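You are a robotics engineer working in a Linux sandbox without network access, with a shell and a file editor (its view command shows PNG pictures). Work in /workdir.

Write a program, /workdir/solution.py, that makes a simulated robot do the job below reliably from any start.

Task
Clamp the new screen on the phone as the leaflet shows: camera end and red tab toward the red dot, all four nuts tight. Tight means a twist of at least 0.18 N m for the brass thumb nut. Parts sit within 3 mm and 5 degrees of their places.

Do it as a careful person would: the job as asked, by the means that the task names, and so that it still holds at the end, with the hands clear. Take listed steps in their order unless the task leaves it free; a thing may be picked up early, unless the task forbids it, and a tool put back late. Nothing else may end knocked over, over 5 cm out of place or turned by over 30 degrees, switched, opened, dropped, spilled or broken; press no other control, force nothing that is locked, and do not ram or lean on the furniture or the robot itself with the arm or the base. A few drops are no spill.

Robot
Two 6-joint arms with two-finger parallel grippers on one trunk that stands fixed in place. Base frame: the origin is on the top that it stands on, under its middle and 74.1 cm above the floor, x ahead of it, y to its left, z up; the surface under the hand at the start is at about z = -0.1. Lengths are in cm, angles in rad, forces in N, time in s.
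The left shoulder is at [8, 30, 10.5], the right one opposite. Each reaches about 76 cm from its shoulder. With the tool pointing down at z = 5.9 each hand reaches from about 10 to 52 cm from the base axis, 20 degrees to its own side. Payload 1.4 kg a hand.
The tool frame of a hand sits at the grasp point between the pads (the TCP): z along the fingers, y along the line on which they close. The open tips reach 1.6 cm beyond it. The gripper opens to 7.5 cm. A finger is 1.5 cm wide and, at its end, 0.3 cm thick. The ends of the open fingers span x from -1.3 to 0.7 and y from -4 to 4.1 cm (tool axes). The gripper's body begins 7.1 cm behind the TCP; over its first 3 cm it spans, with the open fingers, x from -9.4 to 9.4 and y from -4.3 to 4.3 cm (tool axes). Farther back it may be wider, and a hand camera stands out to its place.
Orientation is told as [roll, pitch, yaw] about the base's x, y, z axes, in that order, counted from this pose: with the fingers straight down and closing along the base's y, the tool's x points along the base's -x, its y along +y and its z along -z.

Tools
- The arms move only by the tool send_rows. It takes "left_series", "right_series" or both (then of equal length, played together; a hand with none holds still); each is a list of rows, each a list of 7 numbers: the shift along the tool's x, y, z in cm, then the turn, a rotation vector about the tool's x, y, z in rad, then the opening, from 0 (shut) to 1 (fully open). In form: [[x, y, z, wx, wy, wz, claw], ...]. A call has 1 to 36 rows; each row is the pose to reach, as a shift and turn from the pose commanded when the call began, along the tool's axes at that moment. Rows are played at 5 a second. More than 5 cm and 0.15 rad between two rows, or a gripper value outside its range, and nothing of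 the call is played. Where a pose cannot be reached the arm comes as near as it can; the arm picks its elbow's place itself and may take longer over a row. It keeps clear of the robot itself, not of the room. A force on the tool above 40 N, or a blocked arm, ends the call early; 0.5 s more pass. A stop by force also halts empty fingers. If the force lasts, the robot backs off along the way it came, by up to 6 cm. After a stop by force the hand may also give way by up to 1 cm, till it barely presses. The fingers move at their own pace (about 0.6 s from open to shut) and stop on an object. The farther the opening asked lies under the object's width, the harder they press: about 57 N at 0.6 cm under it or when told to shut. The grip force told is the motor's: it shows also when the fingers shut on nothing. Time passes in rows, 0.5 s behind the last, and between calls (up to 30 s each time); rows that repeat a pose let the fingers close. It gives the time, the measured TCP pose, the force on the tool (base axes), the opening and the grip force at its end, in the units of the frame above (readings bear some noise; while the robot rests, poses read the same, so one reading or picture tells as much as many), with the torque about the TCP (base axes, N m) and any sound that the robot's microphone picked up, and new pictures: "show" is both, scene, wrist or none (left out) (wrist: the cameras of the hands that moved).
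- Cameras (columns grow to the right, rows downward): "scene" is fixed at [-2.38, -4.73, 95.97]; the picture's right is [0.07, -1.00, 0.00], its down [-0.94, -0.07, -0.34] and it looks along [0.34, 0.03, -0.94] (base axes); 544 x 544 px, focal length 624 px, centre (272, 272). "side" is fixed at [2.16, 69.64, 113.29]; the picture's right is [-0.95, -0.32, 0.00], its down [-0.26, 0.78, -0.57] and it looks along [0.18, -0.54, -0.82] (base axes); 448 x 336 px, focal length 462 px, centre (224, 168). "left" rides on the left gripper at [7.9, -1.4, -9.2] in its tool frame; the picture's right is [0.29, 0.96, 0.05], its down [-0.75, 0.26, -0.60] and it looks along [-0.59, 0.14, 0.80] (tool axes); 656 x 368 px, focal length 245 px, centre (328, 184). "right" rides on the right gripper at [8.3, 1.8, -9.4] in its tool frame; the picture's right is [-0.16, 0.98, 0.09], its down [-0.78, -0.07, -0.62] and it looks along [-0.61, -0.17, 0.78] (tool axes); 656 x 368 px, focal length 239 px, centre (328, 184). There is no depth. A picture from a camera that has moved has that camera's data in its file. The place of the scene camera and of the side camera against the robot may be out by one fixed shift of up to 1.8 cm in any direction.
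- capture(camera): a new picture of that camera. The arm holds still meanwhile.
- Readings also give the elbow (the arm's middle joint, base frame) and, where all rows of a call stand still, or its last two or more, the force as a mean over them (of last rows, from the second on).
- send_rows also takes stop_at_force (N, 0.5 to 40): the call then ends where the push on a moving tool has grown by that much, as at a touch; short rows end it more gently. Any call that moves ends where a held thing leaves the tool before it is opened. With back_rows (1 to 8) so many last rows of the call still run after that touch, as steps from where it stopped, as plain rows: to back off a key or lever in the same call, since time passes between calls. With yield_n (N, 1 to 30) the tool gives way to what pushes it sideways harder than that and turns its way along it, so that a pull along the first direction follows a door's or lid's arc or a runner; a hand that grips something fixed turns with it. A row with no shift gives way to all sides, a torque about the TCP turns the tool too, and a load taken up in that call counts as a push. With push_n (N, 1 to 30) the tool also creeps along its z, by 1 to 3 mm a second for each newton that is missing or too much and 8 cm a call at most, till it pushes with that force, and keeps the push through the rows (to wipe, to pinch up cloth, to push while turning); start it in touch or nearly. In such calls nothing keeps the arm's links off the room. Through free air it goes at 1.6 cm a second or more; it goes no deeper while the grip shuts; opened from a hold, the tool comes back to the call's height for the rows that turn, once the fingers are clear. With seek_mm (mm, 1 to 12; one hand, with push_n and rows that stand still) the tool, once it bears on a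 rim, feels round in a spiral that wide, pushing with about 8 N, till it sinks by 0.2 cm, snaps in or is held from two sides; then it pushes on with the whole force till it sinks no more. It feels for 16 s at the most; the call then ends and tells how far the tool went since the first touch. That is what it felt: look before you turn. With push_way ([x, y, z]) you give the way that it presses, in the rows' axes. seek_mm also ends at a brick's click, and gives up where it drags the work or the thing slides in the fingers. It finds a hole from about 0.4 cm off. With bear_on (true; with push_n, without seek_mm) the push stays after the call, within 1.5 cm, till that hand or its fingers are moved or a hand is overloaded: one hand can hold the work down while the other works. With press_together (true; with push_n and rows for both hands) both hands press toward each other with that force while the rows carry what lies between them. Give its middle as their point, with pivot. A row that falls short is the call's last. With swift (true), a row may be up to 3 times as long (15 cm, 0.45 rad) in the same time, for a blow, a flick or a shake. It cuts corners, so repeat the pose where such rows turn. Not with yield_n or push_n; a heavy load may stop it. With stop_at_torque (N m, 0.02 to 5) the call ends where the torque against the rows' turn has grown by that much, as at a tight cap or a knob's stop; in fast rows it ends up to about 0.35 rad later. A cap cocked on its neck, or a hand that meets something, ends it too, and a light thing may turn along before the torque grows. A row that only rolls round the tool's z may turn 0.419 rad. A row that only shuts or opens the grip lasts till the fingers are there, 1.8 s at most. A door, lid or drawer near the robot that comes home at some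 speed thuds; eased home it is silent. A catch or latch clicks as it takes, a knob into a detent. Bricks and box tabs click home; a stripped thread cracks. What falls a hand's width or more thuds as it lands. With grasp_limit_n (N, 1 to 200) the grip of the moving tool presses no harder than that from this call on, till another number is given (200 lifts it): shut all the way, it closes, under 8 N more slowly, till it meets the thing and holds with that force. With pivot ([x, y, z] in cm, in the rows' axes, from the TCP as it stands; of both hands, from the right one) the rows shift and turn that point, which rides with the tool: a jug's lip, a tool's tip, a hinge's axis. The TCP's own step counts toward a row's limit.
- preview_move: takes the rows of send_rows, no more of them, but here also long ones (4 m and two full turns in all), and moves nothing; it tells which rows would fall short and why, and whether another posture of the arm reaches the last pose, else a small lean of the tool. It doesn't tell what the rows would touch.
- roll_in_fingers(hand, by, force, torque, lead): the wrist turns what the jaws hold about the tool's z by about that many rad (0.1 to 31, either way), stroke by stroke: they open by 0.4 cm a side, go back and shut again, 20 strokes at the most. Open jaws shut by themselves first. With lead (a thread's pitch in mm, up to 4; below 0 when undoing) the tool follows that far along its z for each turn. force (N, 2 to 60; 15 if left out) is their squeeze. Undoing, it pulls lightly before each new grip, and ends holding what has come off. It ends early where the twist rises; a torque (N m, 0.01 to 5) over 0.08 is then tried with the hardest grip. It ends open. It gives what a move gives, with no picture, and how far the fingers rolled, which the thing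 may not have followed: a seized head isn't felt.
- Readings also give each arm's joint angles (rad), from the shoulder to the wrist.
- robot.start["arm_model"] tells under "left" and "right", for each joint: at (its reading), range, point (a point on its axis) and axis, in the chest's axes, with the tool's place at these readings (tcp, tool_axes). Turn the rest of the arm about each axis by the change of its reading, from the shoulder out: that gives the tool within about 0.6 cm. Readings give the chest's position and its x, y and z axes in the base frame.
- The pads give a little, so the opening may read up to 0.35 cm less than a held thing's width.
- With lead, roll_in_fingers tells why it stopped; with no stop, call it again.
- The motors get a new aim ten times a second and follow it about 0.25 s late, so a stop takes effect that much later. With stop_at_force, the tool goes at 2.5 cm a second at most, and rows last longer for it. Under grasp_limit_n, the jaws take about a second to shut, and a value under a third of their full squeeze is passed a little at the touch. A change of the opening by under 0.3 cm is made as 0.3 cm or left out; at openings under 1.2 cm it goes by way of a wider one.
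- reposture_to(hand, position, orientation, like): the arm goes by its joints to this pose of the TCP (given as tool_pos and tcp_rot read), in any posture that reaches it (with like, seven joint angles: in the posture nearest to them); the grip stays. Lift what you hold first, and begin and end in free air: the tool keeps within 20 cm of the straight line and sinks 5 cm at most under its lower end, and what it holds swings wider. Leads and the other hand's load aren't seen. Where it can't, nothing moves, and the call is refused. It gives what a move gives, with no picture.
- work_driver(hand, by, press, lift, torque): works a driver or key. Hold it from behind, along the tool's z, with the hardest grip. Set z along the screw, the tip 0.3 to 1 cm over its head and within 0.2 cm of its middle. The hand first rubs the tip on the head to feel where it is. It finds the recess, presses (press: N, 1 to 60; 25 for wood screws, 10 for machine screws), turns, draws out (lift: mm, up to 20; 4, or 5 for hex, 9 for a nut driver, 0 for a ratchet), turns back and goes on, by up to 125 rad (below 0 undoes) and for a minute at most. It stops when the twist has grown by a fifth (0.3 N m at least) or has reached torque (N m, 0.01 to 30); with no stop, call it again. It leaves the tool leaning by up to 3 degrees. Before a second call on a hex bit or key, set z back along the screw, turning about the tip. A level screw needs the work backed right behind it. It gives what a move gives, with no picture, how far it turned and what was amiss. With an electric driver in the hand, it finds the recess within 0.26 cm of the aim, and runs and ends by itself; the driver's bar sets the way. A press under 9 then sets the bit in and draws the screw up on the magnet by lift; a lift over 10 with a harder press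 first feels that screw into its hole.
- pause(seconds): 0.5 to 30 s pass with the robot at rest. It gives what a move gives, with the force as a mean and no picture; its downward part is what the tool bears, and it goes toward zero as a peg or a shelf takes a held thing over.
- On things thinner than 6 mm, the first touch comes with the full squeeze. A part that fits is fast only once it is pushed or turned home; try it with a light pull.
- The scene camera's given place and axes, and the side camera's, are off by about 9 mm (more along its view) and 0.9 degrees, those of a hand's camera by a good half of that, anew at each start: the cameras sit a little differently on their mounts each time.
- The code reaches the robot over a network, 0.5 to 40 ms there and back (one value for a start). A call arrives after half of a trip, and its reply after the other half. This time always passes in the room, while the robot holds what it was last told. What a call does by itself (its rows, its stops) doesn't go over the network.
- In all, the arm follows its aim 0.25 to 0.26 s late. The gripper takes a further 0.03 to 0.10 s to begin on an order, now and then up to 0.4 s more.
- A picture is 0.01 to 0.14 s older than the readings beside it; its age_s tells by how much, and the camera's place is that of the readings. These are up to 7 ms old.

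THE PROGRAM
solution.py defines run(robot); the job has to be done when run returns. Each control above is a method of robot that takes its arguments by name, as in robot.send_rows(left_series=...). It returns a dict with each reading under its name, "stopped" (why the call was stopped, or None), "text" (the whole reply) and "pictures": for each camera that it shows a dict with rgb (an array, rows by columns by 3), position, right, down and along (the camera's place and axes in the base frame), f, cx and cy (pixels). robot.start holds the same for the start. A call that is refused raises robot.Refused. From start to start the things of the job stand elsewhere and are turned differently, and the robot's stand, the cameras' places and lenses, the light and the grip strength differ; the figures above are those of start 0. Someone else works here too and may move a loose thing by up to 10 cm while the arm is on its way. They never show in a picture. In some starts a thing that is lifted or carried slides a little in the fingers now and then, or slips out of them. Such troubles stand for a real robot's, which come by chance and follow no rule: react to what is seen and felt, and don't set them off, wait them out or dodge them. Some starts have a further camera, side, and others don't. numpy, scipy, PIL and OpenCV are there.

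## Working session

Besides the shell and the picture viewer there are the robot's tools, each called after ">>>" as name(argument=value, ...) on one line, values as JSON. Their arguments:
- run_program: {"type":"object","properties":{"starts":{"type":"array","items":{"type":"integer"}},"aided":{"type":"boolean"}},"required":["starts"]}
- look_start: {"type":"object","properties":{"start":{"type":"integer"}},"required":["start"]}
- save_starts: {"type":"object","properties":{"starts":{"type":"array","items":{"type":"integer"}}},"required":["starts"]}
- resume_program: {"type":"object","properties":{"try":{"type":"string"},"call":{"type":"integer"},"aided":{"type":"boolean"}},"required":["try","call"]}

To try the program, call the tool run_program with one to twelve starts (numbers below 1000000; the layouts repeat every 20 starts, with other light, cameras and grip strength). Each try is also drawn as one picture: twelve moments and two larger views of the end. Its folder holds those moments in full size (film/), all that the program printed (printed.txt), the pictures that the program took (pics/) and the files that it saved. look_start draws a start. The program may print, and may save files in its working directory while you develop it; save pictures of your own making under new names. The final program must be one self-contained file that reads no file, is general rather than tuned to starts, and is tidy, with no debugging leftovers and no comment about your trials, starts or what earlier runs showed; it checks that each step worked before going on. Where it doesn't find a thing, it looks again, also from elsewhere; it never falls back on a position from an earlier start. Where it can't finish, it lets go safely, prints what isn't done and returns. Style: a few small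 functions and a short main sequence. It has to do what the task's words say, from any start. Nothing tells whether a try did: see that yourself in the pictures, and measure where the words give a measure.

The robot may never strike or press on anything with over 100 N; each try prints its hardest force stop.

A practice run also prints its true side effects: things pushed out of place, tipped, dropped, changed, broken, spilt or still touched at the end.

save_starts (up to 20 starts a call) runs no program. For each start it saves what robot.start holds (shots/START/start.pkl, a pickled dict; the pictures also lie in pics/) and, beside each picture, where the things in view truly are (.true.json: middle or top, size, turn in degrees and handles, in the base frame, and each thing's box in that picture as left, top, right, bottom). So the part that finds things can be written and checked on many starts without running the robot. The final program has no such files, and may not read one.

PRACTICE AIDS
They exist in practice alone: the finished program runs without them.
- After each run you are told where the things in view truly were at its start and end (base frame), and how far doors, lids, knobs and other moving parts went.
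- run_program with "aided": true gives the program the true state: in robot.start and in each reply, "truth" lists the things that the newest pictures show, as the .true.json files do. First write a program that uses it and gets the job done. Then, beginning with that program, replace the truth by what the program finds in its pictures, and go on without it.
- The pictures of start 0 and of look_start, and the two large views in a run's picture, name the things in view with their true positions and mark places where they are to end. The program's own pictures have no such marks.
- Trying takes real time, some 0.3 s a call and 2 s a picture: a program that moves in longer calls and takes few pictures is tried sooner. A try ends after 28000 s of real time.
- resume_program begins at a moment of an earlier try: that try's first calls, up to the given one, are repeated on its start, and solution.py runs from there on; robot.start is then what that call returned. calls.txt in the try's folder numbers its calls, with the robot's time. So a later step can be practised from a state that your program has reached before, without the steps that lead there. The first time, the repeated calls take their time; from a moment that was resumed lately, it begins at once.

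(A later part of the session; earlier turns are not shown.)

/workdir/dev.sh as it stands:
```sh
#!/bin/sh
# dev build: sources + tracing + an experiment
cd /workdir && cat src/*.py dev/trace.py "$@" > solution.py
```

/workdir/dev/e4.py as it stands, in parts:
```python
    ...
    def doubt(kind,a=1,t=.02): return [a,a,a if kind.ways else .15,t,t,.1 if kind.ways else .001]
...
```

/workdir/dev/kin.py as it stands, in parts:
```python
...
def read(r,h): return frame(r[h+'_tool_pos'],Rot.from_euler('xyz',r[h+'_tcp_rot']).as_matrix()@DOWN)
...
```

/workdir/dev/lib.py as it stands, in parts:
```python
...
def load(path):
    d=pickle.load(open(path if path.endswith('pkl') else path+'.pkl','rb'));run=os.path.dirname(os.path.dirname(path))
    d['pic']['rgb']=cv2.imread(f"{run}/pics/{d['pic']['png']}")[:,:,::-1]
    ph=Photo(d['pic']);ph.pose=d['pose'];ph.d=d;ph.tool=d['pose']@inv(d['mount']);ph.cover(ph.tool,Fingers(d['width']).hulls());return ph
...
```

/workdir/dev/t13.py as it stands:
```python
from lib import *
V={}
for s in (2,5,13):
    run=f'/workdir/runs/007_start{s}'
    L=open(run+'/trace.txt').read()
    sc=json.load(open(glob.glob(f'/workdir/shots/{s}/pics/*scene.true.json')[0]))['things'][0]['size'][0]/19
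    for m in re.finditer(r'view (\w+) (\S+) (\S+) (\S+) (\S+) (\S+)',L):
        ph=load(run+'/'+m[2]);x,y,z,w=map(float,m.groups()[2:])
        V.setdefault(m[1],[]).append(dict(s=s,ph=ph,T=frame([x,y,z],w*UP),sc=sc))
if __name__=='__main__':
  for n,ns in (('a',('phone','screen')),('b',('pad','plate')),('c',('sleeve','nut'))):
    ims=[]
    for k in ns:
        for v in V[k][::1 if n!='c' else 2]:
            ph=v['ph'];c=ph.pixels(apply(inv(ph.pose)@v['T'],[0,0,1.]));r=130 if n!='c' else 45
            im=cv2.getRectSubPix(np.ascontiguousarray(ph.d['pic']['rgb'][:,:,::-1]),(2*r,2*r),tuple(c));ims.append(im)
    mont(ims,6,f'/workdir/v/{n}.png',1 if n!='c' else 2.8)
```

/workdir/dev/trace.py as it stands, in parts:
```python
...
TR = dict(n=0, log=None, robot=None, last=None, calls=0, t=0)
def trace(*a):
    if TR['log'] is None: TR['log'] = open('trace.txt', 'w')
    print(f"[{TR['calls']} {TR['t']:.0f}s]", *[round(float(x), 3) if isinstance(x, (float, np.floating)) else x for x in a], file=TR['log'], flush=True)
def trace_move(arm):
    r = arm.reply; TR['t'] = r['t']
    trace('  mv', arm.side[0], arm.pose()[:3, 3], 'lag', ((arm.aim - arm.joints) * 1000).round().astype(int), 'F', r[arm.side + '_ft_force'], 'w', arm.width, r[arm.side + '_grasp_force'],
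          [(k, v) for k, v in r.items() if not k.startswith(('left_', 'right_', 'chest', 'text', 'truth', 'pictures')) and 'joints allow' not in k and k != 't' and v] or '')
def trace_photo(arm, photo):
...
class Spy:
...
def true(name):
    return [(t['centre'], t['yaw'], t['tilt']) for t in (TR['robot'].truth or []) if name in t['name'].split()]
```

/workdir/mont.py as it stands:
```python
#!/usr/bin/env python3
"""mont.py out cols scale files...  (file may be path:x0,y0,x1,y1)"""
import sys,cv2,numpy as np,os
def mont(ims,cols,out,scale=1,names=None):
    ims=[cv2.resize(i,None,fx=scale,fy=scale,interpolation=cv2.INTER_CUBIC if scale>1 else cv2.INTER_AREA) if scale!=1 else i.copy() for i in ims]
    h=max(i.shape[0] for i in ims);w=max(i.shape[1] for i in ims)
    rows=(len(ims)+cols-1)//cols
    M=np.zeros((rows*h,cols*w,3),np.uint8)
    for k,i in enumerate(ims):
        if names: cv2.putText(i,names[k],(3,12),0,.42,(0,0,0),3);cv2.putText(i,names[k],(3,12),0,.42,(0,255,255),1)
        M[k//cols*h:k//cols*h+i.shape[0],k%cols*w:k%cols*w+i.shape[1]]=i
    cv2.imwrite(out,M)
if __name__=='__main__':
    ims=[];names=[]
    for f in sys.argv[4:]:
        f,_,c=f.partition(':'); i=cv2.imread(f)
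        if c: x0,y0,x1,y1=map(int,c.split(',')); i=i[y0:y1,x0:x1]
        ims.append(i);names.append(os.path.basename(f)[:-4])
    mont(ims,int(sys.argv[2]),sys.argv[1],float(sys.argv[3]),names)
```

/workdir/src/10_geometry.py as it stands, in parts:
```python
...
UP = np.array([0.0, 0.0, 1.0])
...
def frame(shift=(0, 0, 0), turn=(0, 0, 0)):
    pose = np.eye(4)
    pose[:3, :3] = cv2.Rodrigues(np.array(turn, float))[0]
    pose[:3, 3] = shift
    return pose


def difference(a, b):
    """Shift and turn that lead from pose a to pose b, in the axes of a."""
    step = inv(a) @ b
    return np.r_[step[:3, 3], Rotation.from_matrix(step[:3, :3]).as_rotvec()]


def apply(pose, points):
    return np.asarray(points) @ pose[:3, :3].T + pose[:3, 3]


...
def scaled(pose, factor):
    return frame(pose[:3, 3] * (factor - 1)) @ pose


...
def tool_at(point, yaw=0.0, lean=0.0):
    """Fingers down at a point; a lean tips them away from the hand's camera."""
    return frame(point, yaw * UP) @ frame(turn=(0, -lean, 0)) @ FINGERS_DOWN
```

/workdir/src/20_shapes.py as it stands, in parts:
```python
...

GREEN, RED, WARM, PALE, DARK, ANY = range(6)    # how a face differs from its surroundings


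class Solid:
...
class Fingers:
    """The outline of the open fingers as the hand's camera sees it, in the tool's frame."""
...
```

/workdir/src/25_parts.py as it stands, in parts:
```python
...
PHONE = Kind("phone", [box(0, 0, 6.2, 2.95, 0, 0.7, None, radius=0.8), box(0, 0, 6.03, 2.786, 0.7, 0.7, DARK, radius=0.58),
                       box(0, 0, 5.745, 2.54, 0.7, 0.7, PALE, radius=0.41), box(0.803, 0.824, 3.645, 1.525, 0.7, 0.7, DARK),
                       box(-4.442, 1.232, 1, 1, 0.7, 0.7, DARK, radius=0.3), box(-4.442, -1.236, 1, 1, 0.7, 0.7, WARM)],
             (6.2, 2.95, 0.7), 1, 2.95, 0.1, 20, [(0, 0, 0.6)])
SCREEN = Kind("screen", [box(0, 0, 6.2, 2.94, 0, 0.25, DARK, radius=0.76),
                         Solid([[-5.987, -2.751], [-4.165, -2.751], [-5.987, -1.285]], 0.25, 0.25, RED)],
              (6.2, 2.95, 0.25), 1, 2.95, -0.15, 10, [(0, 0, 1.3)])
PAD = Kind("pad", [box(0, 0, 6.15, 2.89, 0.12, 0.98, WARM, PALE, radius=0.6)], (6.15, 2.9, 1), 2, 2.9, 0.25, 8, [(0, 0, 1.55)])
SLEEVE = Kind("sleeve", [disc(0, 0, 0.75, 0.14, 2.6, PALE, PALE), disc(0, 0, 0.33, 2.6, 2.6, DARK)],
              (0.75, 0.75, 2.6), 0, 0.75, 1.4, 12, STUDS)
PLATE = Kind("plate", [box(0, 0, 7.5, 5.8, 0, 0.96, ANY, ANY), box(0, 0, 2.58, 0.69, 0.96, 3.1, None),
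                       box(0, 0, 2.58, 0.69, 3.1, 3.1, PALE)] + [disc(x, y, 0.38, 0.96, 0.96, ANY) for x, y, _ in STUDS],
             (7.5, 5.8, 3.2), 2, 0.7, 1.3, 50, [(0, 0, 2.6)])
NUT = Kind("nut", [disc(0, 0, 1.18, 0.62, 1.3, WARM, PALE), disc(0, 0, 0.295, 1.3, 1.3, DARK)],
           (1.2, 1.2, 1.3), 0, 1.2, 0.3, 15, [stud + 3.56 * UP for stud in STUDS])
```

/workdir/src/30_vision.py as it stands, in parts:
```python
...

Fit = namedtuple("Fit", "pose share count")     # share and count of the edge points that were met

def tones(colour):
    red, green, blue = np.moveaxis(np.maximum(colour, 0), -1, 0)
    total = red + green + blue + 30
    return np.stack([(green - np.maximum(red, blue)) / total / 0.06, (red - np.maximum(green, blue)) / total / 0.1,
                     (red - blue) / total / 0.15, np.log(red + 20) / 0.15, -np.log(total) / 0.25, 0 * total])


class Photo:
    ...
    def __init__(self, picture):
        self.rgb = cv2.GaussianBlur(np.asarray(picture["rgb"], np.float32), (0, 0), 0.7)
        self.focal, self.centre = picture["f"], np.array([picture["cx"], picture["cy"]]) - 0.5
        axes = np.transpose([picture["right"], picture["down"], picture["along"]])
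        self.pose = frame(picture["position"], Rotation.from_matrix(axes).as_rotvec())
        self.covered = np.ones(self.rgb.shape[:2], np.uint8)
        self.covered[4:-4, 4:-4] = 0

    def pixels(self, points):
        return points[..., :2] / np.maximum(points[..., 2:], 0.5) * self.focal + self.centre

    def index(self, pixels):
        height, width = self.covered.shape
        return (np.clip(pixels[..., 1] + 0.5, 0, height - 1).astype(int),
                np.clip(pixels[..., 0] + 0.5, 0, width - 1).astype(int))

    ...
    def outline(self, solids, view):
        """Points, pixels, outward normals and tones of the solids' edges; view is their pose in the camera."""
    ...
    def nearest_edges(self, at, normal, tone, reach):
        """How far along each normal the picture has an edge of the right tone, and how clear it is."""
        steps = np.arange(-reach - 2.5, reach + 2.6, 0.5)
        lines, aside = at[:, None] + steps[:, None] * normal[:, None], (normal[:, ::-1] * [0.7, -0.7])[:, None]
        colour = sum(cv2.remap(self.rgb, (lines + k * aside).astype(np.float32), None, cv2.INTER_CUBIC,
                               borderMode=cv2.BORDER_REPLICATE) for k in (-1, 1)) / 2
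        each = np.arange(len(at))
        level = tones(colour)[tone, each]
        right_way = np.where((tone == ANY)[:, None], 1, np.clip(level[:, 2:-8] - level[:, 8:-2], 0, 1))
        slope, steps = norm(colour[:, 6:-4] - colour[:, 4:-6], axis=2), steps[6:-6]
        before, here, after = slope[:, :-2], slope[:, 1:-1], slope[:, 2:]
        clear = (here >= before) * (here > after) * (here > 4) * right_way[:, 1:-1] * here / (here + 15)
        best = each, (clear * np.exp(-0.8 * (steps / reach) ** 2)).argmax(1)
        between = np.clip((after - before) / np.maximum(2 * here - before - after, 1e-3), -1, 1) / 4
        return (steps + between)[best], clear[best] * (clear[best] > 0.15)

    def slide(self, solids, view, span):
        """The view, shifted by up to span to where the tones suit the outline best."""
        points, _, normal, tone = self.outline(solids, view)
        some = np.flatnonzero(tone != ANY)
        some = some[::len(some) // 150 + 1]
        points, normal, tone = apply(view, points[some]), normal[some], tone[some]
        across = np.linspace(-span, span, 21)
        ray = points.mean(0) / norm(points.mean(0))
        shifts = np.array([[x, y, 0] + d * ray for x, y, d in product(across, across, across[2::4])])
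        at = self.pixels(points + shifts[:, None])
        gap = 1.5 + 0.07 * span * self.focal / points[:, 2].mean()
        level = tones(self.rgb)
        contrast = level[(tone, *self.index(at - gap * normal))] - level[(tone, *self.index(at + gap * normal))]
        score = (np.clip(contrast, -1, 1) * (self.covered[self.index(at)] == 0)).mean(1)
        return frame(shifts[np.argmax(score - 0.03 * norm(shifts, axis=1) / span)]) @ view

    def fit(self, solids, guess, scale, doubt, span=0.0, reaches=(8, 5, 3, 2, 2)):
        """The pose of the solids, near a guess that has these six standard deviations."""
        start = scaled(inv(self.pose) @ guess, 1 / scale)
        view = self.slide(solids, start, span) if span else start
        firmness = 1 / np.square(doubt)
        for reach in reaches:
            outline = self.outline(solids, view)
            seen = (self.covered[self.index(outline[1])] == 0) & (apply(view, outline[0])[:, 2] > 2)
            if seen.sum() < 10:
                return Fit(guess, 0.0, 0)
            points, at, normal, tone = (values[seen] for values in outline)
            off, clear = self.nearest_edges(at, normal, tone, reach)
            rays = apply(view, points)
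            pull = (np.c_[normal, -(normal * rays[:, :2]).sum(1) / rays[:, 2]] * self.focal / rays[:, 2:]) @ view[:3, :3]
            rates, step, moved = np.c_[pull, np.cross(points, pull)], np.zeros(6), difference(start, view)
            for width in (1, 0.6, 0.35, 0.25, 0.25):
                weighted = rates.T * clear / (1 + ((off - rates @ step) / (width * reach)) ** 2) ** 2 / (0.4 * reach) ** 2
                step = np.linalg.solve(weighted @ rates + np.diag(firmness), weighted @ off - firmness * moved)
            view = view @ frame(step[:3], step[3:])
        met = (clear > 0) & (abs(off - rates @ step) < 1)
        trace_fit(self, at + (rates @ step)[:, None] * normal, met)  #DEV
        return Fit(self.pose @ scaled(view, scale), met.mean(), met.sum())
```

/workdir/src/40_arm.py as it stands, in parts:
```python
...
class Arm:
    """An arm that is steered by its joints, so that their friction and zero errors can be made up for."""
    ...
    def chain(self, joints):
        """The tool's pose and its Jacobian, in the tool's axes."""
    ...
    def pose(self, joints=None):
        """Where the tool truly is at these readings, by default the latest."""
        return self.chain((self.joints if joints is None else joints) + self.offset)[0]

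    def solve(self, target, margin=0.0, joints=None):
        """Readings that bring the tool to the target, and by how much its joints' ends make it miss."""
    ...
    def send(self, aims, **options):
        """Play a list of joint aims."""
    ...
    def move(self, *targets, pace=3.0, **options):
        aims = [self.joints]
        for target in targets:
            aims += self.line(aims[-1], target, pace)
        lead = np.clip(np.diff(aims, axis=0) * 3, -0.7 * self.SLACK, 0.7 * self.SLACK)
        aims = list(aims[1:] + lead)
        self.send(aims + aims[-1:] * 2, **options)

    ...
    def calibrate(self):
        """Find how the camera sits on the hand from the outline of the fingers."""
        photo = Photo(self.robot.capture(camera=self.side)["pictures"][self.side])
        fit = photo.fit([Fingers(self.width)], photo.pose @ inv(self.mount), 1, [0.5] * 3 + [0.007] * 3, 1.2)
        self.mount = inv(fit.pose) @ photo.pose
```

```bash
cd /workdir && D=runs/008_start4/dbg; ls $D | head -40 | tr '\n' ' '; ./mont.py v/a.png 2 0.8 $D/0021_l.jpg:200,0,1150,600 $D/0032_l.jpg:200,0,1150,600 $D/0035_l.jpg:200,0,1150,600 $D/0040_l.jpg:200,0,1150,600;  grep -v "  mv \|settle" runs/008_start13/trace.txt | sed -n 15,42p | cut -c1-170;grep -v "  mv \|settle" runs/008_start0/trace.txt | sed -n 15,42p | cut -c1-170
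```

```text
0003_r.jpg 0003_r.pkl 0005_r.jpg 0005_r.pkl 0007_r.jpg 0007_r.pkl 0011_l.jpg 0011_l.pkl 0013_l.jpg 0013_l.pkl 0015_l.jpg 0015_l.pkl 0018_l.jpg 0018_l.pkl 0021_l.jpg 0021_l.pkl 0025_l.jpg 0025_l.pkl 0027_l.jpg 0027_l.pkl 0032_l.jpg 0032_l.pkl 0035_l.jpg 0035_l.pkl 0040_l.jpg 0040_l.pkl 0043_l.pkl 0046_l.pkl 0048_l.jpg 0048_l.pkl 0053_l.jpg 0053_l.pkl 0057_l.jpg 0057_l.pkl 0059_l.jpg 0059_l.pkl 0064_l.jpg 0064_l.pkl 0069_l.jpg 0069_l.pkl [16 33s] ===== phone left
[18 36s] phone 0.791 296 [ 0.29 -0.05 -0.05  0.01  0.04 -0.02] [([19.0, 22.7, 1.1], -162.0, 0)]
[21 39s] phone 0.754 282 [-0.09 -0.01 -0.11 -0.01  0.    0.01] [([19.0, 22.7, 1.1], -162.0, 0)]
[22 40s] down [-0.09  0.01  0.01  0.01 -0.01 -0.  ]
[23 43s] width 5.53 5.558
[25 45s] held 0.738 251 [ 0.08  0.02  0.04 -0.01 -0.01 -0.  ] [ 0.03  0.02  0.12 -0.    0.   -0.  ]
[27 49s] held 0.779 265 [ 0.09  0.06  0.27  1.22 -3.71 -2.53]
[27 49s] base 0.882 268
[27 49s] survey miss [-2.77  1.37 -0.83 -1.77  8.61 -2.77]
[27 49s] off [ -2.14  -6.04  25.29 -14.5   -4.03  -3.92]
[32 53s] held 0.758 257 [ 0.04  0.04  0.05  1.47 -0.38 -1.28]
[32 53s] base 0.925 272
[32 53s] survey miss [ 0.21  0.09  0.13 -6.17  3.28  4.19]
[32 53s] off [ 1.03  0.31 19.95 -3.8   2.74 -3.9 ]
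[36 57s] held 0.754 255 [-0.06  0.03 -0.    2.28 14.38 -0.7 ]
[36 57s] base 0.921 269
[36 57s] survey miss [ 0.95 -0.14 -0.44 -2.63  6.5   2.86]
[36 57s] off [ 0.99  0.56 17.51  4.55 11.24 -2.37]
[41 60s] held 0.735 249 [-0.12  0.09  0.1   6.15 46.64 -1.5 ]
[41 60s] base 0.908 278
[41 60s] survey miss [ 0.18 -0.12 -0.17 -2.69  2.82  3.3 ]
[41 60s] off [-1.26 -0.39 15.58  3.31 48.04 -1.39]
[42 62s] off [-0.7  -0.92 11.72 -0.9  14.97  3.17]
[43 63s] off [ -0.38  -0.65   8.6    6.71 -10.74   0.48]
[44 63s] true [([19.8, -4.0, 2.0], -174.0, 0)] [([20.3, -3.8, 2.2], -173.0, 7)]
[47 66s] true [([19.8, -4.0, 2.0], -174.0, 0)] [([20.3, -3.8, 2.2], -173.0, 7)]
[47 66s] ===== screen left
[49 70s] screen 0.757 106 [-0.2   0.03 -0.12  0.   -0.01 -0.02] [([20.9, 31.5, 0.9], -173.0, 0)]
[16 33s] ===== phone left
[18 36s] phone 0.778 291 [ 0.89  0.13 -0.06 -0.    0.04 -0.01] [([24.7, 23.9, 1.7], -179.0, 0)]
[20 37s] phone 0.786 294 [-0.04  0.03 -0.09 -0.01 -0.01 -0.  ] [([24.7, 23.9, 1.7], -179.0, 0)]
[21 39s] down [-0.21 -0.02 -0.05  0.01 -0.   -0.  ]
[22 42s] width 5.44 5.465
[24 43s] held 0.781 274 [ 0.04  0.01 -0.02 -0.   -0.01 -0.  ] [-0.17  0.01  0.13  0.   -0.   -0.  ]
[26 46s] held 0.761 267 [ 0.21 -0.03  0.1  -0.87  1.55  0.56]
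[26 46s] base 0.916 273
[26 46s] survey miss [-2.27 -0.66 -0.9  -0.81 -2.1  -1.98]
[26 46s] off [ -4.07  -2.09  22.71 -12.35  12.2  -11.91]
[31 50s] held 0.749 263 [ 0.02 -0.    0.07  0.05 -0.05 -0.44]
[31 50s] base 0.891 254
[31 50s] survey miss [-0.43 -0.21 -0.04  0.39 -2.01 -3.76]
[31 50s] off [ 0.98  0.22 21.22 -0.54  1.32  2.2 ]
[33 51s] held 0.761 267 [-0.06  0.02  0.01  2.04 12.45 -1.32]
[33 51s] base 0.923 253
[33 51s] survey miss [ 0.83  0.28 -0.99 -0.73 -2.28  3.93]
[33 51s] off [ 0.89 -0.44 17.62 -2.49 13.51 -3.78]
[38 55s] held 0.729 258 [-0.22 -0.03 -0.02 -1.27 56.26  0.42]
[38 55s] base 0.959 280
[38 55s] survey miss [ 0.22 -0.24 -0.34  1.1  -4.26  4.79]
[38 55s] off [-1.45 -0.08 15.37 -1.2  60.01  1.78]
[39 57s] off [-1.13  0.36 12.6  -2.11 15.92  4.86]
[40 58s] off [  0.28  -0.08   8.55   2.15 -21.26   2.28]
[41 58s] true [([24.8, 5.1, 2.5], -131.0, 0)] [([25.2, 5.5, 2.7], -131.0, 7)]
[44 62s] true [([24.8, 5.1, 2.5], -131.0, 0)] [([25.2, 5.5, 2.7], -131.0, 7)]
[44 62s] ===== screen left
[46 66s] screen 0.843 118 [ 0.42 -0.03 -0.23 -0.01 -0.01 -0.01] [([22.8, 32.3, 1.5], -166.0, 0)]
```

View /workdir/v/a.png

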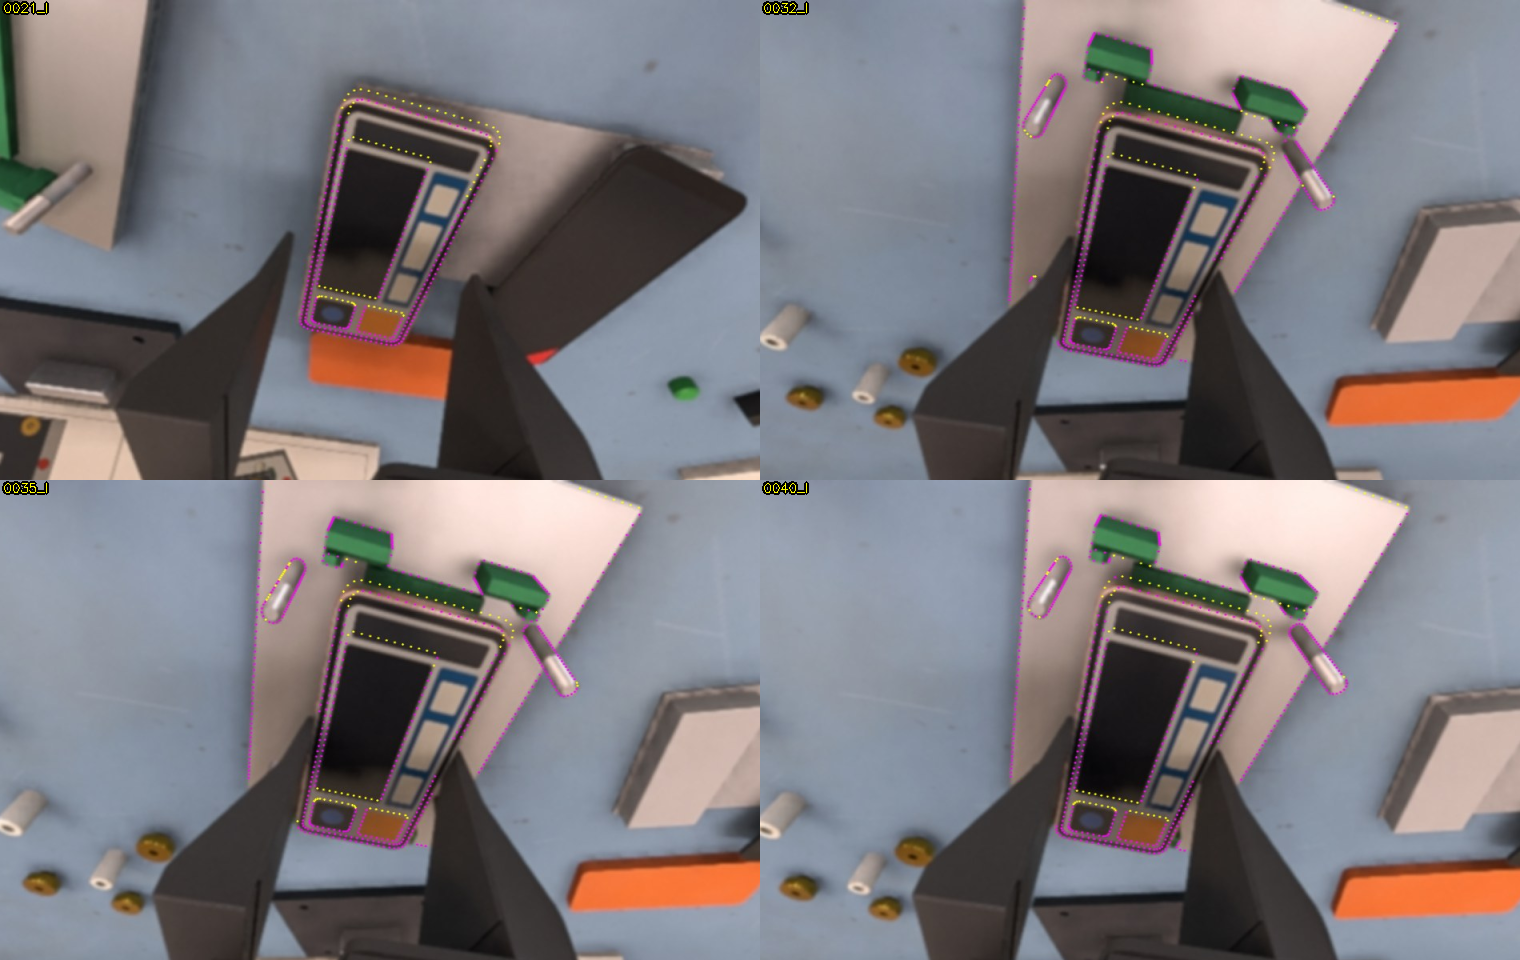

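```bash
cd /workdir && python3 - <<'E'
s=open('/workdir/src/30_vision.py').read()
s=s.replace('''        self.covered[4:-4, 4:-4] = 0
''','''        self.covered[4:-4, 4:-4] = 0
        self.tones = tones(self.rgb)
''')
a=s.index('    def slide(');b=s.index('        firmness =')
s=s[:a]+'''    def slide(self, solids, view, span):
        """The view, shifted by up to span to where the tones suit the outline best."""
        points, _, normal, tone = self.outline(solids, view)
        some = np.flatnonzero(tone != ANY)
        some = some[::len(some) // 150 + 1]
        points, normal, tone = apply(view, points[some]), normal[some], tone[some]
        across = np.linspace(-span, span, 21)
        ray = points.mean(0) / norm(points.mean(0))
        shifts = np.array([[x, y, 0] + d * ray for x, y, d in product(across, across, (-1, -0.5, 0, 0.5, 1))])
        at = self.pixels(points + shifts[:, None])
        gap = 1.5 + 0.05 * span * self.focal / points[:, 2].mean()
        inner, outer = (self.tones[(tone, *self.index(at + way * gap * normal))] for way in (-1, 1))
        score = (np.clip(inner - outer, -1, 1) * (self.covered[self.index(at)] == 0)).mean(1)
        return frame(shifts[np.argmax(score - 0.03 * norm(shifts, axis=1) / span)]) @ view

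    def search(self, solids, guess, scale, doubt, span):
        """The best of several fits that begin up to span from the guess."""
        best, view = Fit(guess, 0.0, 0), scaled(inv(self.pose) @ guess, 1 / scale)
        for turn in (0, 1, -1):
            start = self.slide(solids, self.slide(solids, view @ frame(turn=turn * doubt[5] * UP), span), 0.6)
            best = max(best, self.fit(solids, guess, scale, doubt, start), key=lambda fit: fit.share)
            if best.share > 0.8:
                break
        return best

    def fit(self, solids, guess, scale, doubt, view=None, reaches=(8, 5, 3, 2, 2)):
        """The pose of the solids, near a guess that has these six standard deviations."""
        start = scaled(inv(self.pose) @ guess, 1 / scale)
        view = start if view is None else view
'''+s[b:]
s=s.replace('''        return Fit(self.pose @ scaled(view, scale), met.mean(), met.sum())''','''        shares = np.linalg.eigvals(np.linalg.solve(normal.T @ normal + np.eye(2), normal[met].T @ normal[met]))
        return Fit(self.pose @ scaled(view, scale), shares.real.min(), met.sum())''')
s=s.replace("# share and count of the edge points that were met","# edge points that were met: their share in the worst direction, their count")
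open('/workdir/src/30_vision.py','w').write(s)
s=open('/workdir/src/40_arm.py').read()
s=s.replace("fit = photo.fit([Fingers(self.width)]","fit = photo.search([Fingers(self.width)]")
open('/workdir/src/40_arm.py','w').write(s)
E
cat > dev/t15.py <<'E'
from t13 import *
import time
for s,names in ((4,dict(phone=[18,21],screen=[48,53],pad=[82,87])),(13,dict(phone=[18,21],screen=[49])),(0,dict(phone=[18,20],screen=[46]))):
    T=json.load(open(glob.glob(f'/workdir/shots/{s}/pics/*scene.true.json')[0]))['things']
    for n,ks in names.items():
        t=[t for t in T if t['name'].endswith(n)][0]
        for k in ks: V[n].append(dict(s=s,ph=load(f'/workdir/runs/008_start{s}/dbg/{k:04d}_l'),T=frame(t['centre'][:2]+[t['foot_top_z'][0]],np.radians(t['yaw'])*UP),sc=T[0]['size'][0]/19))
rng=np.random.default_rng(0)
for kind in (PHONE,SCREEN,PAD,PLATE,SLEEVE,NUT):
    t0=time.time();out=[]
    for v in V[kind.name][::1 if kind.ways else 2]:
        d=[2,2,.6,.02,.02,.1 if kind.ways else .001]
        fs=[v['ph'].search(kind.solids,v['T']@frame(rng.normal(0,[.7,.7,.3]),rng.normal(0,[.01,.01,.06])),v['sc'],d,2.5) for i in range(6)]
        b=max(fs,key=lambda f:f.share);ok=[norm(f.pose[:3,3]-b.pose[:3,3])<.25 for f in fs]
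        out.append(f"{v['s']}:{sum(ok)}/{min(f.share for f,o in zip(fs,ok) if o):.2f}"+''.join(f"!{f.share:.2f}" for f,o in zip(fs,ok) if not o))
    print(kind.name,round((time.time()-t0)/6/len(out),2),*out)
E
cd dev; python3 t15.py
```

```text
phone 0.06 2:6/0.99 2:6/0.99 2:6/0.99 5:5/0.99!0.52 5:6/0.98 5:6/0.97 4:6/0.92 4:6/0.99 13:6/0.98 13:6/0.95 0:6/0.99 0:6/0.99
screen 0.11 2:6/0.87 2:6/0.95 2:6/0.74 4:6/0.59 4:6/0.64 13:6/0.36 0:6/0.59
pad 0.04 2:6/0.97 2:6/0.98 2:6/0.97 5:6/0.96 5:6/0.98 5:6/0.96 13:6/0.92 13:6/0.69 13:6/0.89 4:6/0.98 4:6/0.98
plate 0.04 2:6/0.98 2:6/0.96 2:6/0.94 5:6/0.99 5:6/0.99 5:6/0.83 13:6/0.98 13:1/0.23!0.06!0.05!0.07!0.03!0.06 13:5/0.11!0.08
sleeve 0.04 2:6/0.94 2:6/0.84 2:6/0.90 5:6/0.95 5:6/0.91 5:1/0.00!0.00!0.00!0.00!0.00!0.00 13:6/0.93 13:6/0.93 13:6/0.91
nut 0.04 2:6/0.92 2:6/0.88 2:6/0.87 5:6/0.94 5:6/0.86 5:6/0.90 13:5/0.79!0.79 13:6/0.73 13:5/0.80!0.82
```

```bash
cd /workdir && ./mont.py v/a.png 3 1.2 runs/008_start13/dbg/0049_l.jpg:450,130,880,560 runs/008_start4/dbg/0053_l.jpg:450,50,880,480 runs/008_start0/dbg/0046_l.jpg:450,130,880,560; grep -v "  mv \|settle" runs/008_start0/trace.txt | sed -n 43,200p | cut -c1-170
```

```text
[49 68s] screen 0.871 122 [-0.04  0.03  0.03 -0.01 -0.    0.  ] [([22.8, 32.3, 1.5], -166.0, 0)]
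[50 70s] down [-0.1  -0.04 -0.11  0.   -0.01  0.  ]
[51 73s] width 5.44 5.465
[53 74s] held 0.983 114 [ 0.04 -0.09 -0.01 -0.   -0.   -0.  ] [-0.02 -0.01  0.17  0.    0.   -0.  ]
[55 78s] held 0.948 110 [ -0.06   0.02  -0.05  -1.33 -20.05   1.21]
[55 78s] base 0.92 264
[55 78s] survey miss [-0.67 -0.21 -0.66 -1.78 -3.11 -0.79]
[55 78s] off [ -2.54  -3.57  21.01  -7.73 -11.27 -11.76]
[57 80s] held 0.765 88 [-0.03  0.07  0.3   9.27 19.91 -2.37]
[57 80s] base 0.9 260
[57 80s] survey miss [-0.86  0.14 -0.37 -2.03  0.07 -3.01]
[57 80s] off [-0.27 -0.29 14.17  3.15 12.98  2.29]
[62 83s] held 0.664 77 [-0.72 -0.18 -0.04 31.5  59.75  1.76]
[62 83s] base 0.888 245
[62 83s] survey miss [ 0.8  -0.39 -0.54  4.76 -2.03 -0.02]
[62 83s] off [ 0.39 -0.46 11.18 35.02 61.87 -2.02]
[67 87s] held 0.704 81 [ 0.65  0.   -0.55 -5.94 70.51 -1.72]
[67 87s] base 0.911 245
[67 87s] survey miss [ 0.86  0.24 -0.91  1.41 -0.84  2.69]
[67 87s] off [ 1.17 -0.12 11.54 -5.29 62.9  -3.16]
[68 89s] off [ 2.05  0.   11.71 -4.56 -3.22  4.  ]
[69 90s] off [  1.45   0.12   9.47   0.16 -19.35   1.69]
[70 90s] true [([24.8, 5.1, 2.5], -131.0, 0)] [([24.8, 5.0, 3.3], -131.0, 5), ([60.7, 11.3, 12.9], -77.0, 0)]
[73 93s] true [([24.8, 5.1, 2.5], -131.0, 0)] [([24.5, 5.6, 3.2], -125.0, 7), ([60.7, 11.3, 12.9], -77.0, 0)]
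[73 93s] ===== pad left
[75 99s] pad 0.901 136 [ 0.01 -0.35 -0.07  0.    0.02 -0.01] [([42.3, 21.8, 0.3], -59.0, 0)]
[80 103s] pad 0.987 150 [ 0.27 -0.25  0.06 -0.   -0.01 -0.  ] [([42.3, 21.8, 0.3], -59.0, 0)]
[81 105s] down [-0.15 -0.16  0.27  0.01  0.    0.  ]
[82 108s] width 4.93 5.373
[84 109s] held 0.91 101 [-0.01  0.01  0.55 -0.01  0.   -0.  ] [ 0.17 -0.01  0.54 -0.01  0.   -0.  ]
[86 113s] held 0.894 101 [ 0.14  0.1  -0.15  9.67  7.49  1.76]
[86 113s] base 0.934 282
[86 113s] survey miss [ 0.87 -0.52  1.43  0.13 -0.14 -4.43]
[86 113s] off [-3.29 -3.43 16.02  5.25  9.33 24.74]
[91 118s] held 0.368 39 [ 1.22 -0.85  0.05 13.35 -2.07 18.06]
[91 118s] base 0.835 269
[91 118s] survey miss [ 0.53  0.73  1.87 -1.64 -0.68  0.23]
[91 118s] off [ 0.73  0.31 11.08 12.98 -0.31 13.21]
[96 122s] held 0.402 43 [-0.13 -0.39  0.32  5.83  3.59  5.37]
[96 122s] base 0.823 265
[96 122s] survey miss [ 0.75 -0.04  0.48 -4.56  1.01 -2.15]
[96 122s] off [ 0.51 -0.19 10.98 12.74  5.1   7.  ]
[101 125s] held 0.421 45 [-0.15  0.09  0.39 -0.54  4.19 -1.55]
[101 125s] base 0.825 264
[101 125s] survey miss [-0.9  -0.4   0.67 -1.98  2.33  3.76]
[101 125s] off [ 0.1   0.94 11.26  0.6  14.07 -9.98]
[102 127s] off [ 0.06  1.2  10.86  3.51 12.92 -6.97]
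[103 128s] off [-0.12  1.59 10.65  5.51 12.81 -6.97]
[104 128s] true [([24.8, 5.1, 2.5], -131.0, 0)] [([24.9, 4.8, 4.5], -133.0, 7)]
[107 132s] true [([24.8, 5.1, 2.5], -131.0, 0)] [([25.1, 4.9, 6.9], -133.0, 7)]
[108 137s] ===== sleeve right
[110 139s] sleeve 1.0 87 [ 0.13  1.39 -0.12  0.    0.01  0.  ] [([19.5, -18.3, 1.1], 99.0, 0)]
[115 143s] sleeve 0.977 85 [ 0.09  0.05 -0.09 -0.    0.01 -0.  ] [([19.5, -18.3, 1.1], 99.0, 0)]
[116 145s] down [ 0.1   0.05  0.25  0.    0.   -0.  ]
[117 148s] width 1.22 1.389
[119 150s] held 0.674 31 [ 0.    0.09 -0.02  0.    0.   -0.  ] [ 0.13  0.17 -0.17  0.01  0.    0.  ]
[121 153s] held 0.745 35 [ 0.    0.03 -0.06  0.66  0.56  0.  ]
[121 153s] base 0.625 359
[121 153s] survey miss [-0.63 -0.16 -1.9   3.81  2.98 -0.22]
[121 153s] off [  0.94   0.43  59.02 -10.11   2.    -7.16]
[126 157s] held 0.702 33 [-0.01  0.06  0.05  0.82  0.66 -0.  ]
[126 157s] base 0.652 345
[126 157s] survey miss [-0.16 -0.02  0.1   2.84  6.12  1.15]
[126 157s] off [ 0.79  0.97 43.9   6.4  -4.69  5.6 ]
[131 161s] held 0.681 32 [ 0.01  0.04  0.04  0.43  0.57 -0.  ]
[131 161s] base 0.638 333
[131 161s] survey miss [-0.32 -0.3   0.17 -2.22  1.42 -0.67]
[131 161s] off [ 1.01  1.31 41.47  1.77 -4.01  3.03]
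[136 164s] held 0.696 32 [ 0.04  0.04  0.05  0.7   0.38 -0.  ]
[136 164s] base 0.651 337
[136 164s] survey miss [-0.44 -0.14 -0.89 -5.34  1.23 -2.47]
[136 164s] off [ 0.89  1.23 43.37  4.   -5.58 -1.95]
[137 166s] off [ 1.02  1.73 36.77  5.1  -2.95  2.03]
[138 168s] off [ 0.66  3.19  3.35 17.72 -9.25 -6.93]
[139 168s] true [([24.8, 5.1, 2.5], -131.0, 0)] [([19.5, -18.3, 1.1], 99.0, 0), ([25.0, -1.2, 2.4], 167.0, 2), ([27.9, -14.1, 1.1], -25.0, 0), ([49.7, -13.3, 1.1], 177.0,
[142 170s] true [([24.8, 5.1, 2.5], -131.0, 0)] [([19.5, -18.3, 1.1], 99.0, 0), ([25.0, -1.2, 2.4], 167.0, 0), ([27.9, -14.1, 1.1], -25.0, 0), ([49.7, -13.3, 1.1], 177.0,
[142 170s] ===== sleeve right
[144 173s] sleeve 1.0 87 [-0.37 -0.75 -0.08  0.   -0.    0.  ] [([19.5, -18.3, 1.1], 99.0, 0)]
[149 177s] sleeve 0.977 85 [-0.05  0.13 -0.04 -0.   -0.01 -0.  ] [([19.5, -18.3, 1.1], 99.0, 0)]
[150 179s] down [ 0.11 -0.11  0.22  0.   -0.    0.  ]
[151 181s] width 1.22 1.389
[153 183s] held 0.721 31 [-0.21 -0.07  0.01 -0.01  0.    0.  ] [-0.13 -0.15 -0.09 -0.   -0.   -0.  ]
[155 186s] held 0.814 35 [-0.11 -0.07  0.17 -0.42  1.19  0.  ]
[155 186s] base 0.522 221
[155 186s] survey miss [-0.82 -0.37 -1.44 -5.8  -5.45 -0.26]
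[155 186s] off [  2.95   4.03  53.98  48.37 -21.49 -16.82]
[160 190s] held 0.814 35 [-0.06 -0.04  0.06 -0.24  0.72 -0.  ]
[160 190s] base 0.519 216
[160 190s] survey miss [ 0.02  1.43 -0.94 -1.05 -3.37 -3.58]
[160 190s] off [ -0.74   0.08  47.11  18.19 -12.24   0.4 ]
[165 194s] held 0.721 31 [-0.24 -0.23  0.36 -1.48  1.92  0.  ]
[165 194s] base 0.52 213
[165 194s] survey miss [ 0.04  0.88  0.07 -4.81 -2.99 -4.79]
[165 194s] off [-0.19  0.38 42.4  12.72 -3.79  0.68]
[170 198s] held 0.81 34 [-0.09 -0.11  0.46 -1.92  1.45  0.  ]
[170 198s] base 0.552 224
[170 198s] survey miss [ 0.52  1.13 -0.33 -4.19 -3.01 -4.75]
[170 198s] off [-0.94 -0.47 43.11  7.16 -3.84 -0.16]
[171 200s] off [ 0.2   1.12 42.3  13.95 -6.1   1.79]
[172 202s] off [  0.3    1.65  41.25  46.82 -29.35  -0.72]
[173 202s] true [([24.8, 5.1, 2.5], -131.0, 0)] [([19.5, -18.3, 1.1], 99.0, 0), ([25.0, -1.2, 2.4], 167.0, 0), ([31.2, 6.0, 6.4], -5.0, 0), ([49.7, -13.3, 1.1], 177.0, 0)
```

View /workdir/v/a.png

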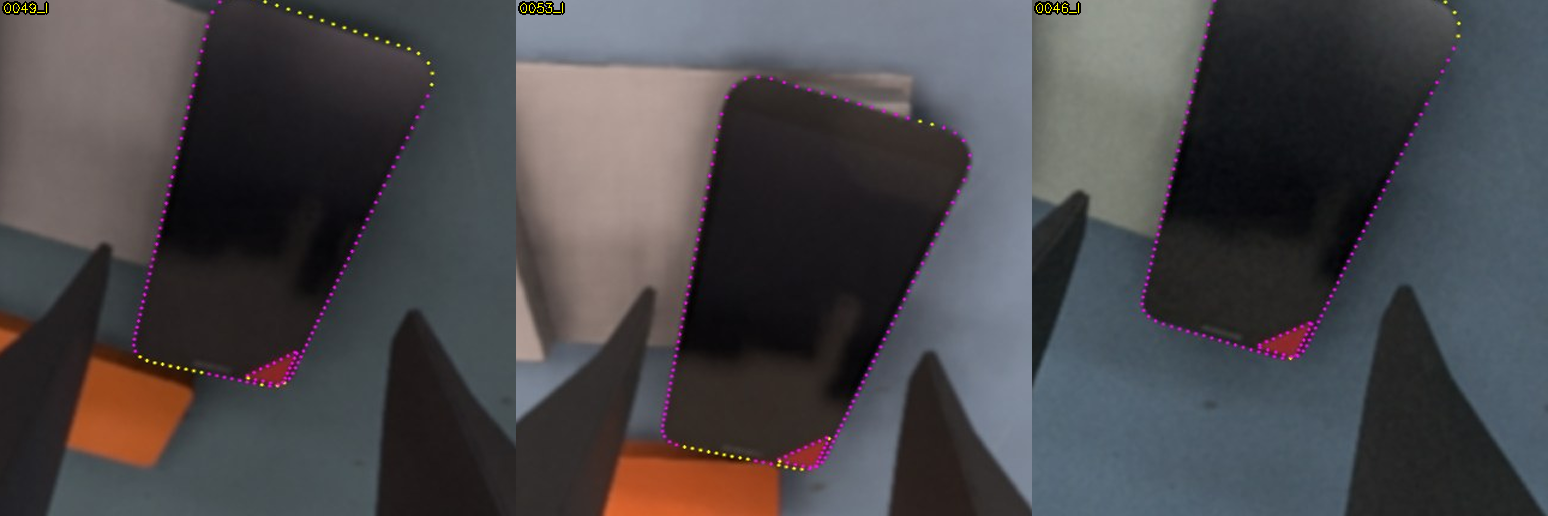

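```bash
cd /workdir && grep "  mv " runs/008_start4/trace.txt | tail -22 | cut -c1-250;  grep "  mv " runs/008_start13/trace.txt | tail -9 | cut -c1-350; tail -4 runs/008_start4/calls.txt | cut -c1-300; python3 - <<'E'
import pickle,numpy as np
np.set_printoptions(precision=3,suppress=True)
for f in ('runs/008_start4/dbg/0110_l.pkl','runs/008_start4/dbg/0097_l.pkl','runs/008_start13/dbg/0049_l.pkl'): print(pickle.load(open(f,'rb'))['joints'])
s=pickle.load(open('shots/4/start.pkl','rb'));m=s['arm_model']['left']
for k in m: print(k,m[k])
E
```

```text
[83 108s]   mv l [36.   27.88  2.78] lag [  5  21  15 -18  18  -7] F [1.5, -0.2, 1.8] w 6.95 0.0 
[84 109s]   mv l [36.12 28.08  2.38] lag [ 2 20 11 -7 11  7] F [0.5, 0.6, 2.3] w 6.95 0.1 
[85 110s]   mv l [35.9  28.24  2.38] lag [ -2 -17 -15   9 -13  -9] F [-0.1, -0.3, -2.9] w 6.95 0.1 
[86 111s]   mv l [35.91 28.04  2.38] lag [  3 -14 -18   7 -16  -8] F [-0.5, 0.1, -1.4] w 6.95 0.2 
[88 113s]   mv l [36.03 27.77  1.21] lag [  8  16  16 -14 -13  14] F [-0.5, 0.8, 1.6] w 6.95 0.0 
[89 116s]   mv l [35.85 27.64  1.  ] lag [  5  15   8  -8 -10   9] F [1.8, 0.1, 0.3] w 5.17 5.1 
[90 117s]   mv l [35.59 27.83  3.56] lag [  4 -23 -19  12  -1   3] F [0.4, -0.5, -3.6] w 5.17 4.9 
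[92 122s]   mv l [18.17 11.83  5.05] lag [  2  12  15 -14   2  12] F [0.6, 0.1, 1.3] w 5.17 5.6 
[94 124s]   mv l [18.16 11.74  4.5 ] lag [  6  14  18 -15   7  11] F [0.9, 0.9, 2.0] w 4.86 11.0 
[95 124s]   mv l [18.13 11.72  4.48] lag [  4 -16  19 -13  -9  -8] F [2.7, -3.0, 1.7] w 4.86 10.5 
[96 125s]   mv l [18.08 11.8   4.47] lag [  3 -12  13   8  -6   9] F [2.1, -1.1, 1.0] w 4.86 10.9 
[98 126s]   mv l [18.13 11.75  4.39] lag [  7  20  32 -33  12  13] F [0.6, 0.6, 7.5] w 4.86 10.8 
[99 128s]   mv l [18.07 11.79  4.25] lag [  7  24  36 -38  14  13] F [1.4, -0.7, 9.9] w 4.86 11.6 
[100 129s]   mv l [18.06 11.8   4.24] lag [  4  29  35 -37  16   8] F [1.3, -0.5, 10.9] w 4.86 11.3 
[101 130s]   mv l [18.07 11.81  4.22] lag [  3  33  34 -37  17   6] F [-0.3, -0.5, 10.4] w 4.86 10.5 
[103 131s]   mv l [18.15 11.83  4.27] lag [ -1  37   9 -21  -2 -10] F [-2.4, 2.1, 8.8] w 4.86 10.7 
[104 132s]   mv l [18.07 11.77  4.25] lag [  4  39  30 -49  12 -13] F [-0.4, 0.7, 10.5] w 4.83 9.8 
[105 133s]   mv l [18.14 11.87  4.21] lag [ -2  40  39 -47  17 -14] F [0.0, -1.6, 13.2] w 4.83 10.3 
[106 134s]   mv l [18.08 11.78  4.24] lag [  4  40  41 -48  20 -10] F [1.3, -1.3, 14.4] w 4.83 9.9 
[108 136s]   mv l [18.11 11.81  4.19] lag [ -2  66  45 -61   1  -9] F [-0.4, 1.7, 19.5] w 4.83 9.6 
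[109 137s]   mv l [18.05 11.74  4.18] lag [  5  67  52 -71  17   6] F [1.7, 0.2, 20.9] w 4.83 9.8 
[111 139s]   mv l [17.98 11.82  4.42] lag [  7  71  57 -84  20   9] F [0.1, -0.2, 1.0] w 5.62 0.1 [('left hand out of reach, approached as far as the arm can', "row 1 (row 1: the arm can't take that pose from this posture; short by 0.0 cm and 0.052 r
[38 58s]   mv l [20.1  -3.84  4.41] lag [ -9  27 -19  10 -14 -14] F [-3.2, 3.5, 0.1] w 5.53 15.7 
[39 59s]   mv l [19.91 -3.9   4.26] lag [  3  23 -17   6 -10 -11] F [-2.4, 5.9, -0.1] w 5.53 16.5 
[40 60s]   mv l [20.11 -3.87  4.31] lag [ -4 -18  11 -10  -7  10] F [1.3, -4.2, 0.4] w 5.53 15.7 
[42 62s]   mv l [20.08 -3.81  3.92] lag [-10  27 -16  10 -23 -16] F [-3.6, 4.2, 0.1] w 5.53 15.7 
[43 63s]   mv l [20.09 -3.83  3.61] lag [ -2  39  28 -38  -7  -9] F [-0.4, 1.0, 8.5] w 5.53 16.4 
[45 65s]   mv l [20.05 -3.81  2.58] lag [ -2  14  22 -23  -4  -3] F [-0.8, 0.0, 2.5] w 6.32 0.1 
[46 66s]   mv l [19.98 -3.73  5.98] lag [  0 -27 -18  15   1  -1] F [1.2, 0.1, -2.9] w 6.34 0.0 
[48 70s]   mv l [20.87 31.4   5.59] lag [  2   7  12 -11   4 -11] F [0.7, -0.1, 0.7] w 7.13 0.1 
[50 71s]   mv l [20.85 31.42  5.45] lag [  14   60   71 -112    8  -34] F [0.4, -0.1, 2.1] w 7.13 0.1 [('left hand out of reach, approached as far as the arm can', "row 1 (row 1: the arm would meet the robot's body; short by 0.7 cm and 0.017 rad)")]
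108 135.7 s send_rows
109 137.2 s send_rows
110 137.2 s capture
111 138.9 s send_rows
[0.87  0.088 2.085 1.026 1.516 0.402]
[0.888 0.008 2.137 0.977 1.545 0.417]
[-0.121 -0.266  2.332  1.094  1.56   0.045]
at [0.01082, 0.43668, 0.0, 1.37061, 1.34582, 1.55456, 0.0178]
range [[-2.58309, 3.01942], [-1.53589, 2.05949], [0.0, 0.0], [0.03491, 3.05433], [-1.53589, 1.53589], [0.03491, 3.10669], [-2.05949, 2.05949]]
point [[6.0, 30.0, -4.09], [8.0, 29.98, 0.0], [8.0, 29.98, 0.0], [19.17, 29.85, 23.93], [44.39, 29.58, 24.02], [48.25, 29.54, 16.57], [44.26, 29.53, 13.09]]
axis [[0.0, 0.0, -1.0], [0.0109, 0.9999, 0.0], [0.0, 0.0, 0.0], [0.0109, 0.9999, 0.0], [0.0109, 0.9999, 0.0], [0.9999, -0.0109, -0.0115], [0.0117, 0.0162, 0.9998]]
slides [False, False, False, False, False, False, False]
tcp [39.71, 29.28, 0.04]
tool_axes [[-0.9999, -0.007, 0.0118], [-0.0072, 0.9998, -0.0161], [-0.0117, -0.0162, -0.9998]]
```

```bash
cd /workdir && python3 - <<'E'
s=open('/workdir/src/30_vision.py').read()
s=s.replace("right_way = np.where((tone == ANY)[:, None], 1, np.clip(level[:, 2:-8] - level[:, 8:-2], 0, 1))","right_way = np.clip(level[:, 2:-8] - level[:, 8:-2] + LENIENCE[tone, None], 0, 1)")
open('/workdir/src/30_vision.py','w').write(s)
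s=open('/workdir/src/20_shapes.py').read()
s=s.replace("from its surroundings\n","from its surroundings\nLENIENCE = np.array([0, 0, 0, 0, 0.7, 1])       # what an edge counts for without that difference\n")
open('/workdir/src/20_shapes.py','w').write(s)
s=open('/workdir/dev/trace.py').read()
s=s.replace("""    r = arm.reply; TR['t'] = r['t']
""","""    r = arm.reply; TR['t'] = r['t']
    with open('moves.pkl', 'ab') as f: pickle.dump((TR['calls'], arm.side, arm.aim, arm.joints, r[arm.side + '_ft_force'], r[arm.side + '_torque'], arm.chain(arm.joints)), f)
""")
open('/workdir/dev/trace.py','w').write(s)
E
cat > dev/e5.py <<'E'
def run(robot):
    robot=Spy(robot);arm=Arm(robot,'right');rng=np.random.default_rng(0)
    def preview(*Ps):
        o=arm.chain(arm.aim)[0]
        return robot.preview_move(right_series=[[*difference(o,P).tolist(),.5] for P in Ps])
    arm.move(tool_at([28,-30,10]))
    if abs(robot.start['left_tool_pos'][0]-39.79)<.02:
      for b,r in product((0,-.8),(8,10,12,14,16)):
        for tw in (0,1,1.6,2):
            o=[]
            for lean in (-.8,-.6,-.4,-.2,0,.2,.4):
                P=tool_at([6+r*np.cos(b),-30+r*np.sin(b),1.2],b+tw,lean)
                if arm.solve(P,.015)[1]>.01: o.append('ik');continue
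                rep=preview(tool_at([26,-30,8],b+tw,lean),P@frame([0,0,-3]),P);t=rep['text']
                if not TR.get(t[:25]): TR[t[:25]]=1;trace({k:v for k,v in rep.items() if k!='truth'})
                o.append('BODY' if 'body' in t else 'self' if 'itself' in t else 'short' if 'short by' in t else 'OK')
            trace(b,r,tw,*o)
    for P in (tool_at([25,0,14],1),tool_at([28,-25,12],0)):
        arm.move(P)
        for way in (1,-1):
            for i in range(22): arm.send([arm.aim+way*arm.SLACK*(.3 if i<7 else .1)]*2)
    print('done')
E
./dev.sh dev/e5.py
```

```text
(no output)
```

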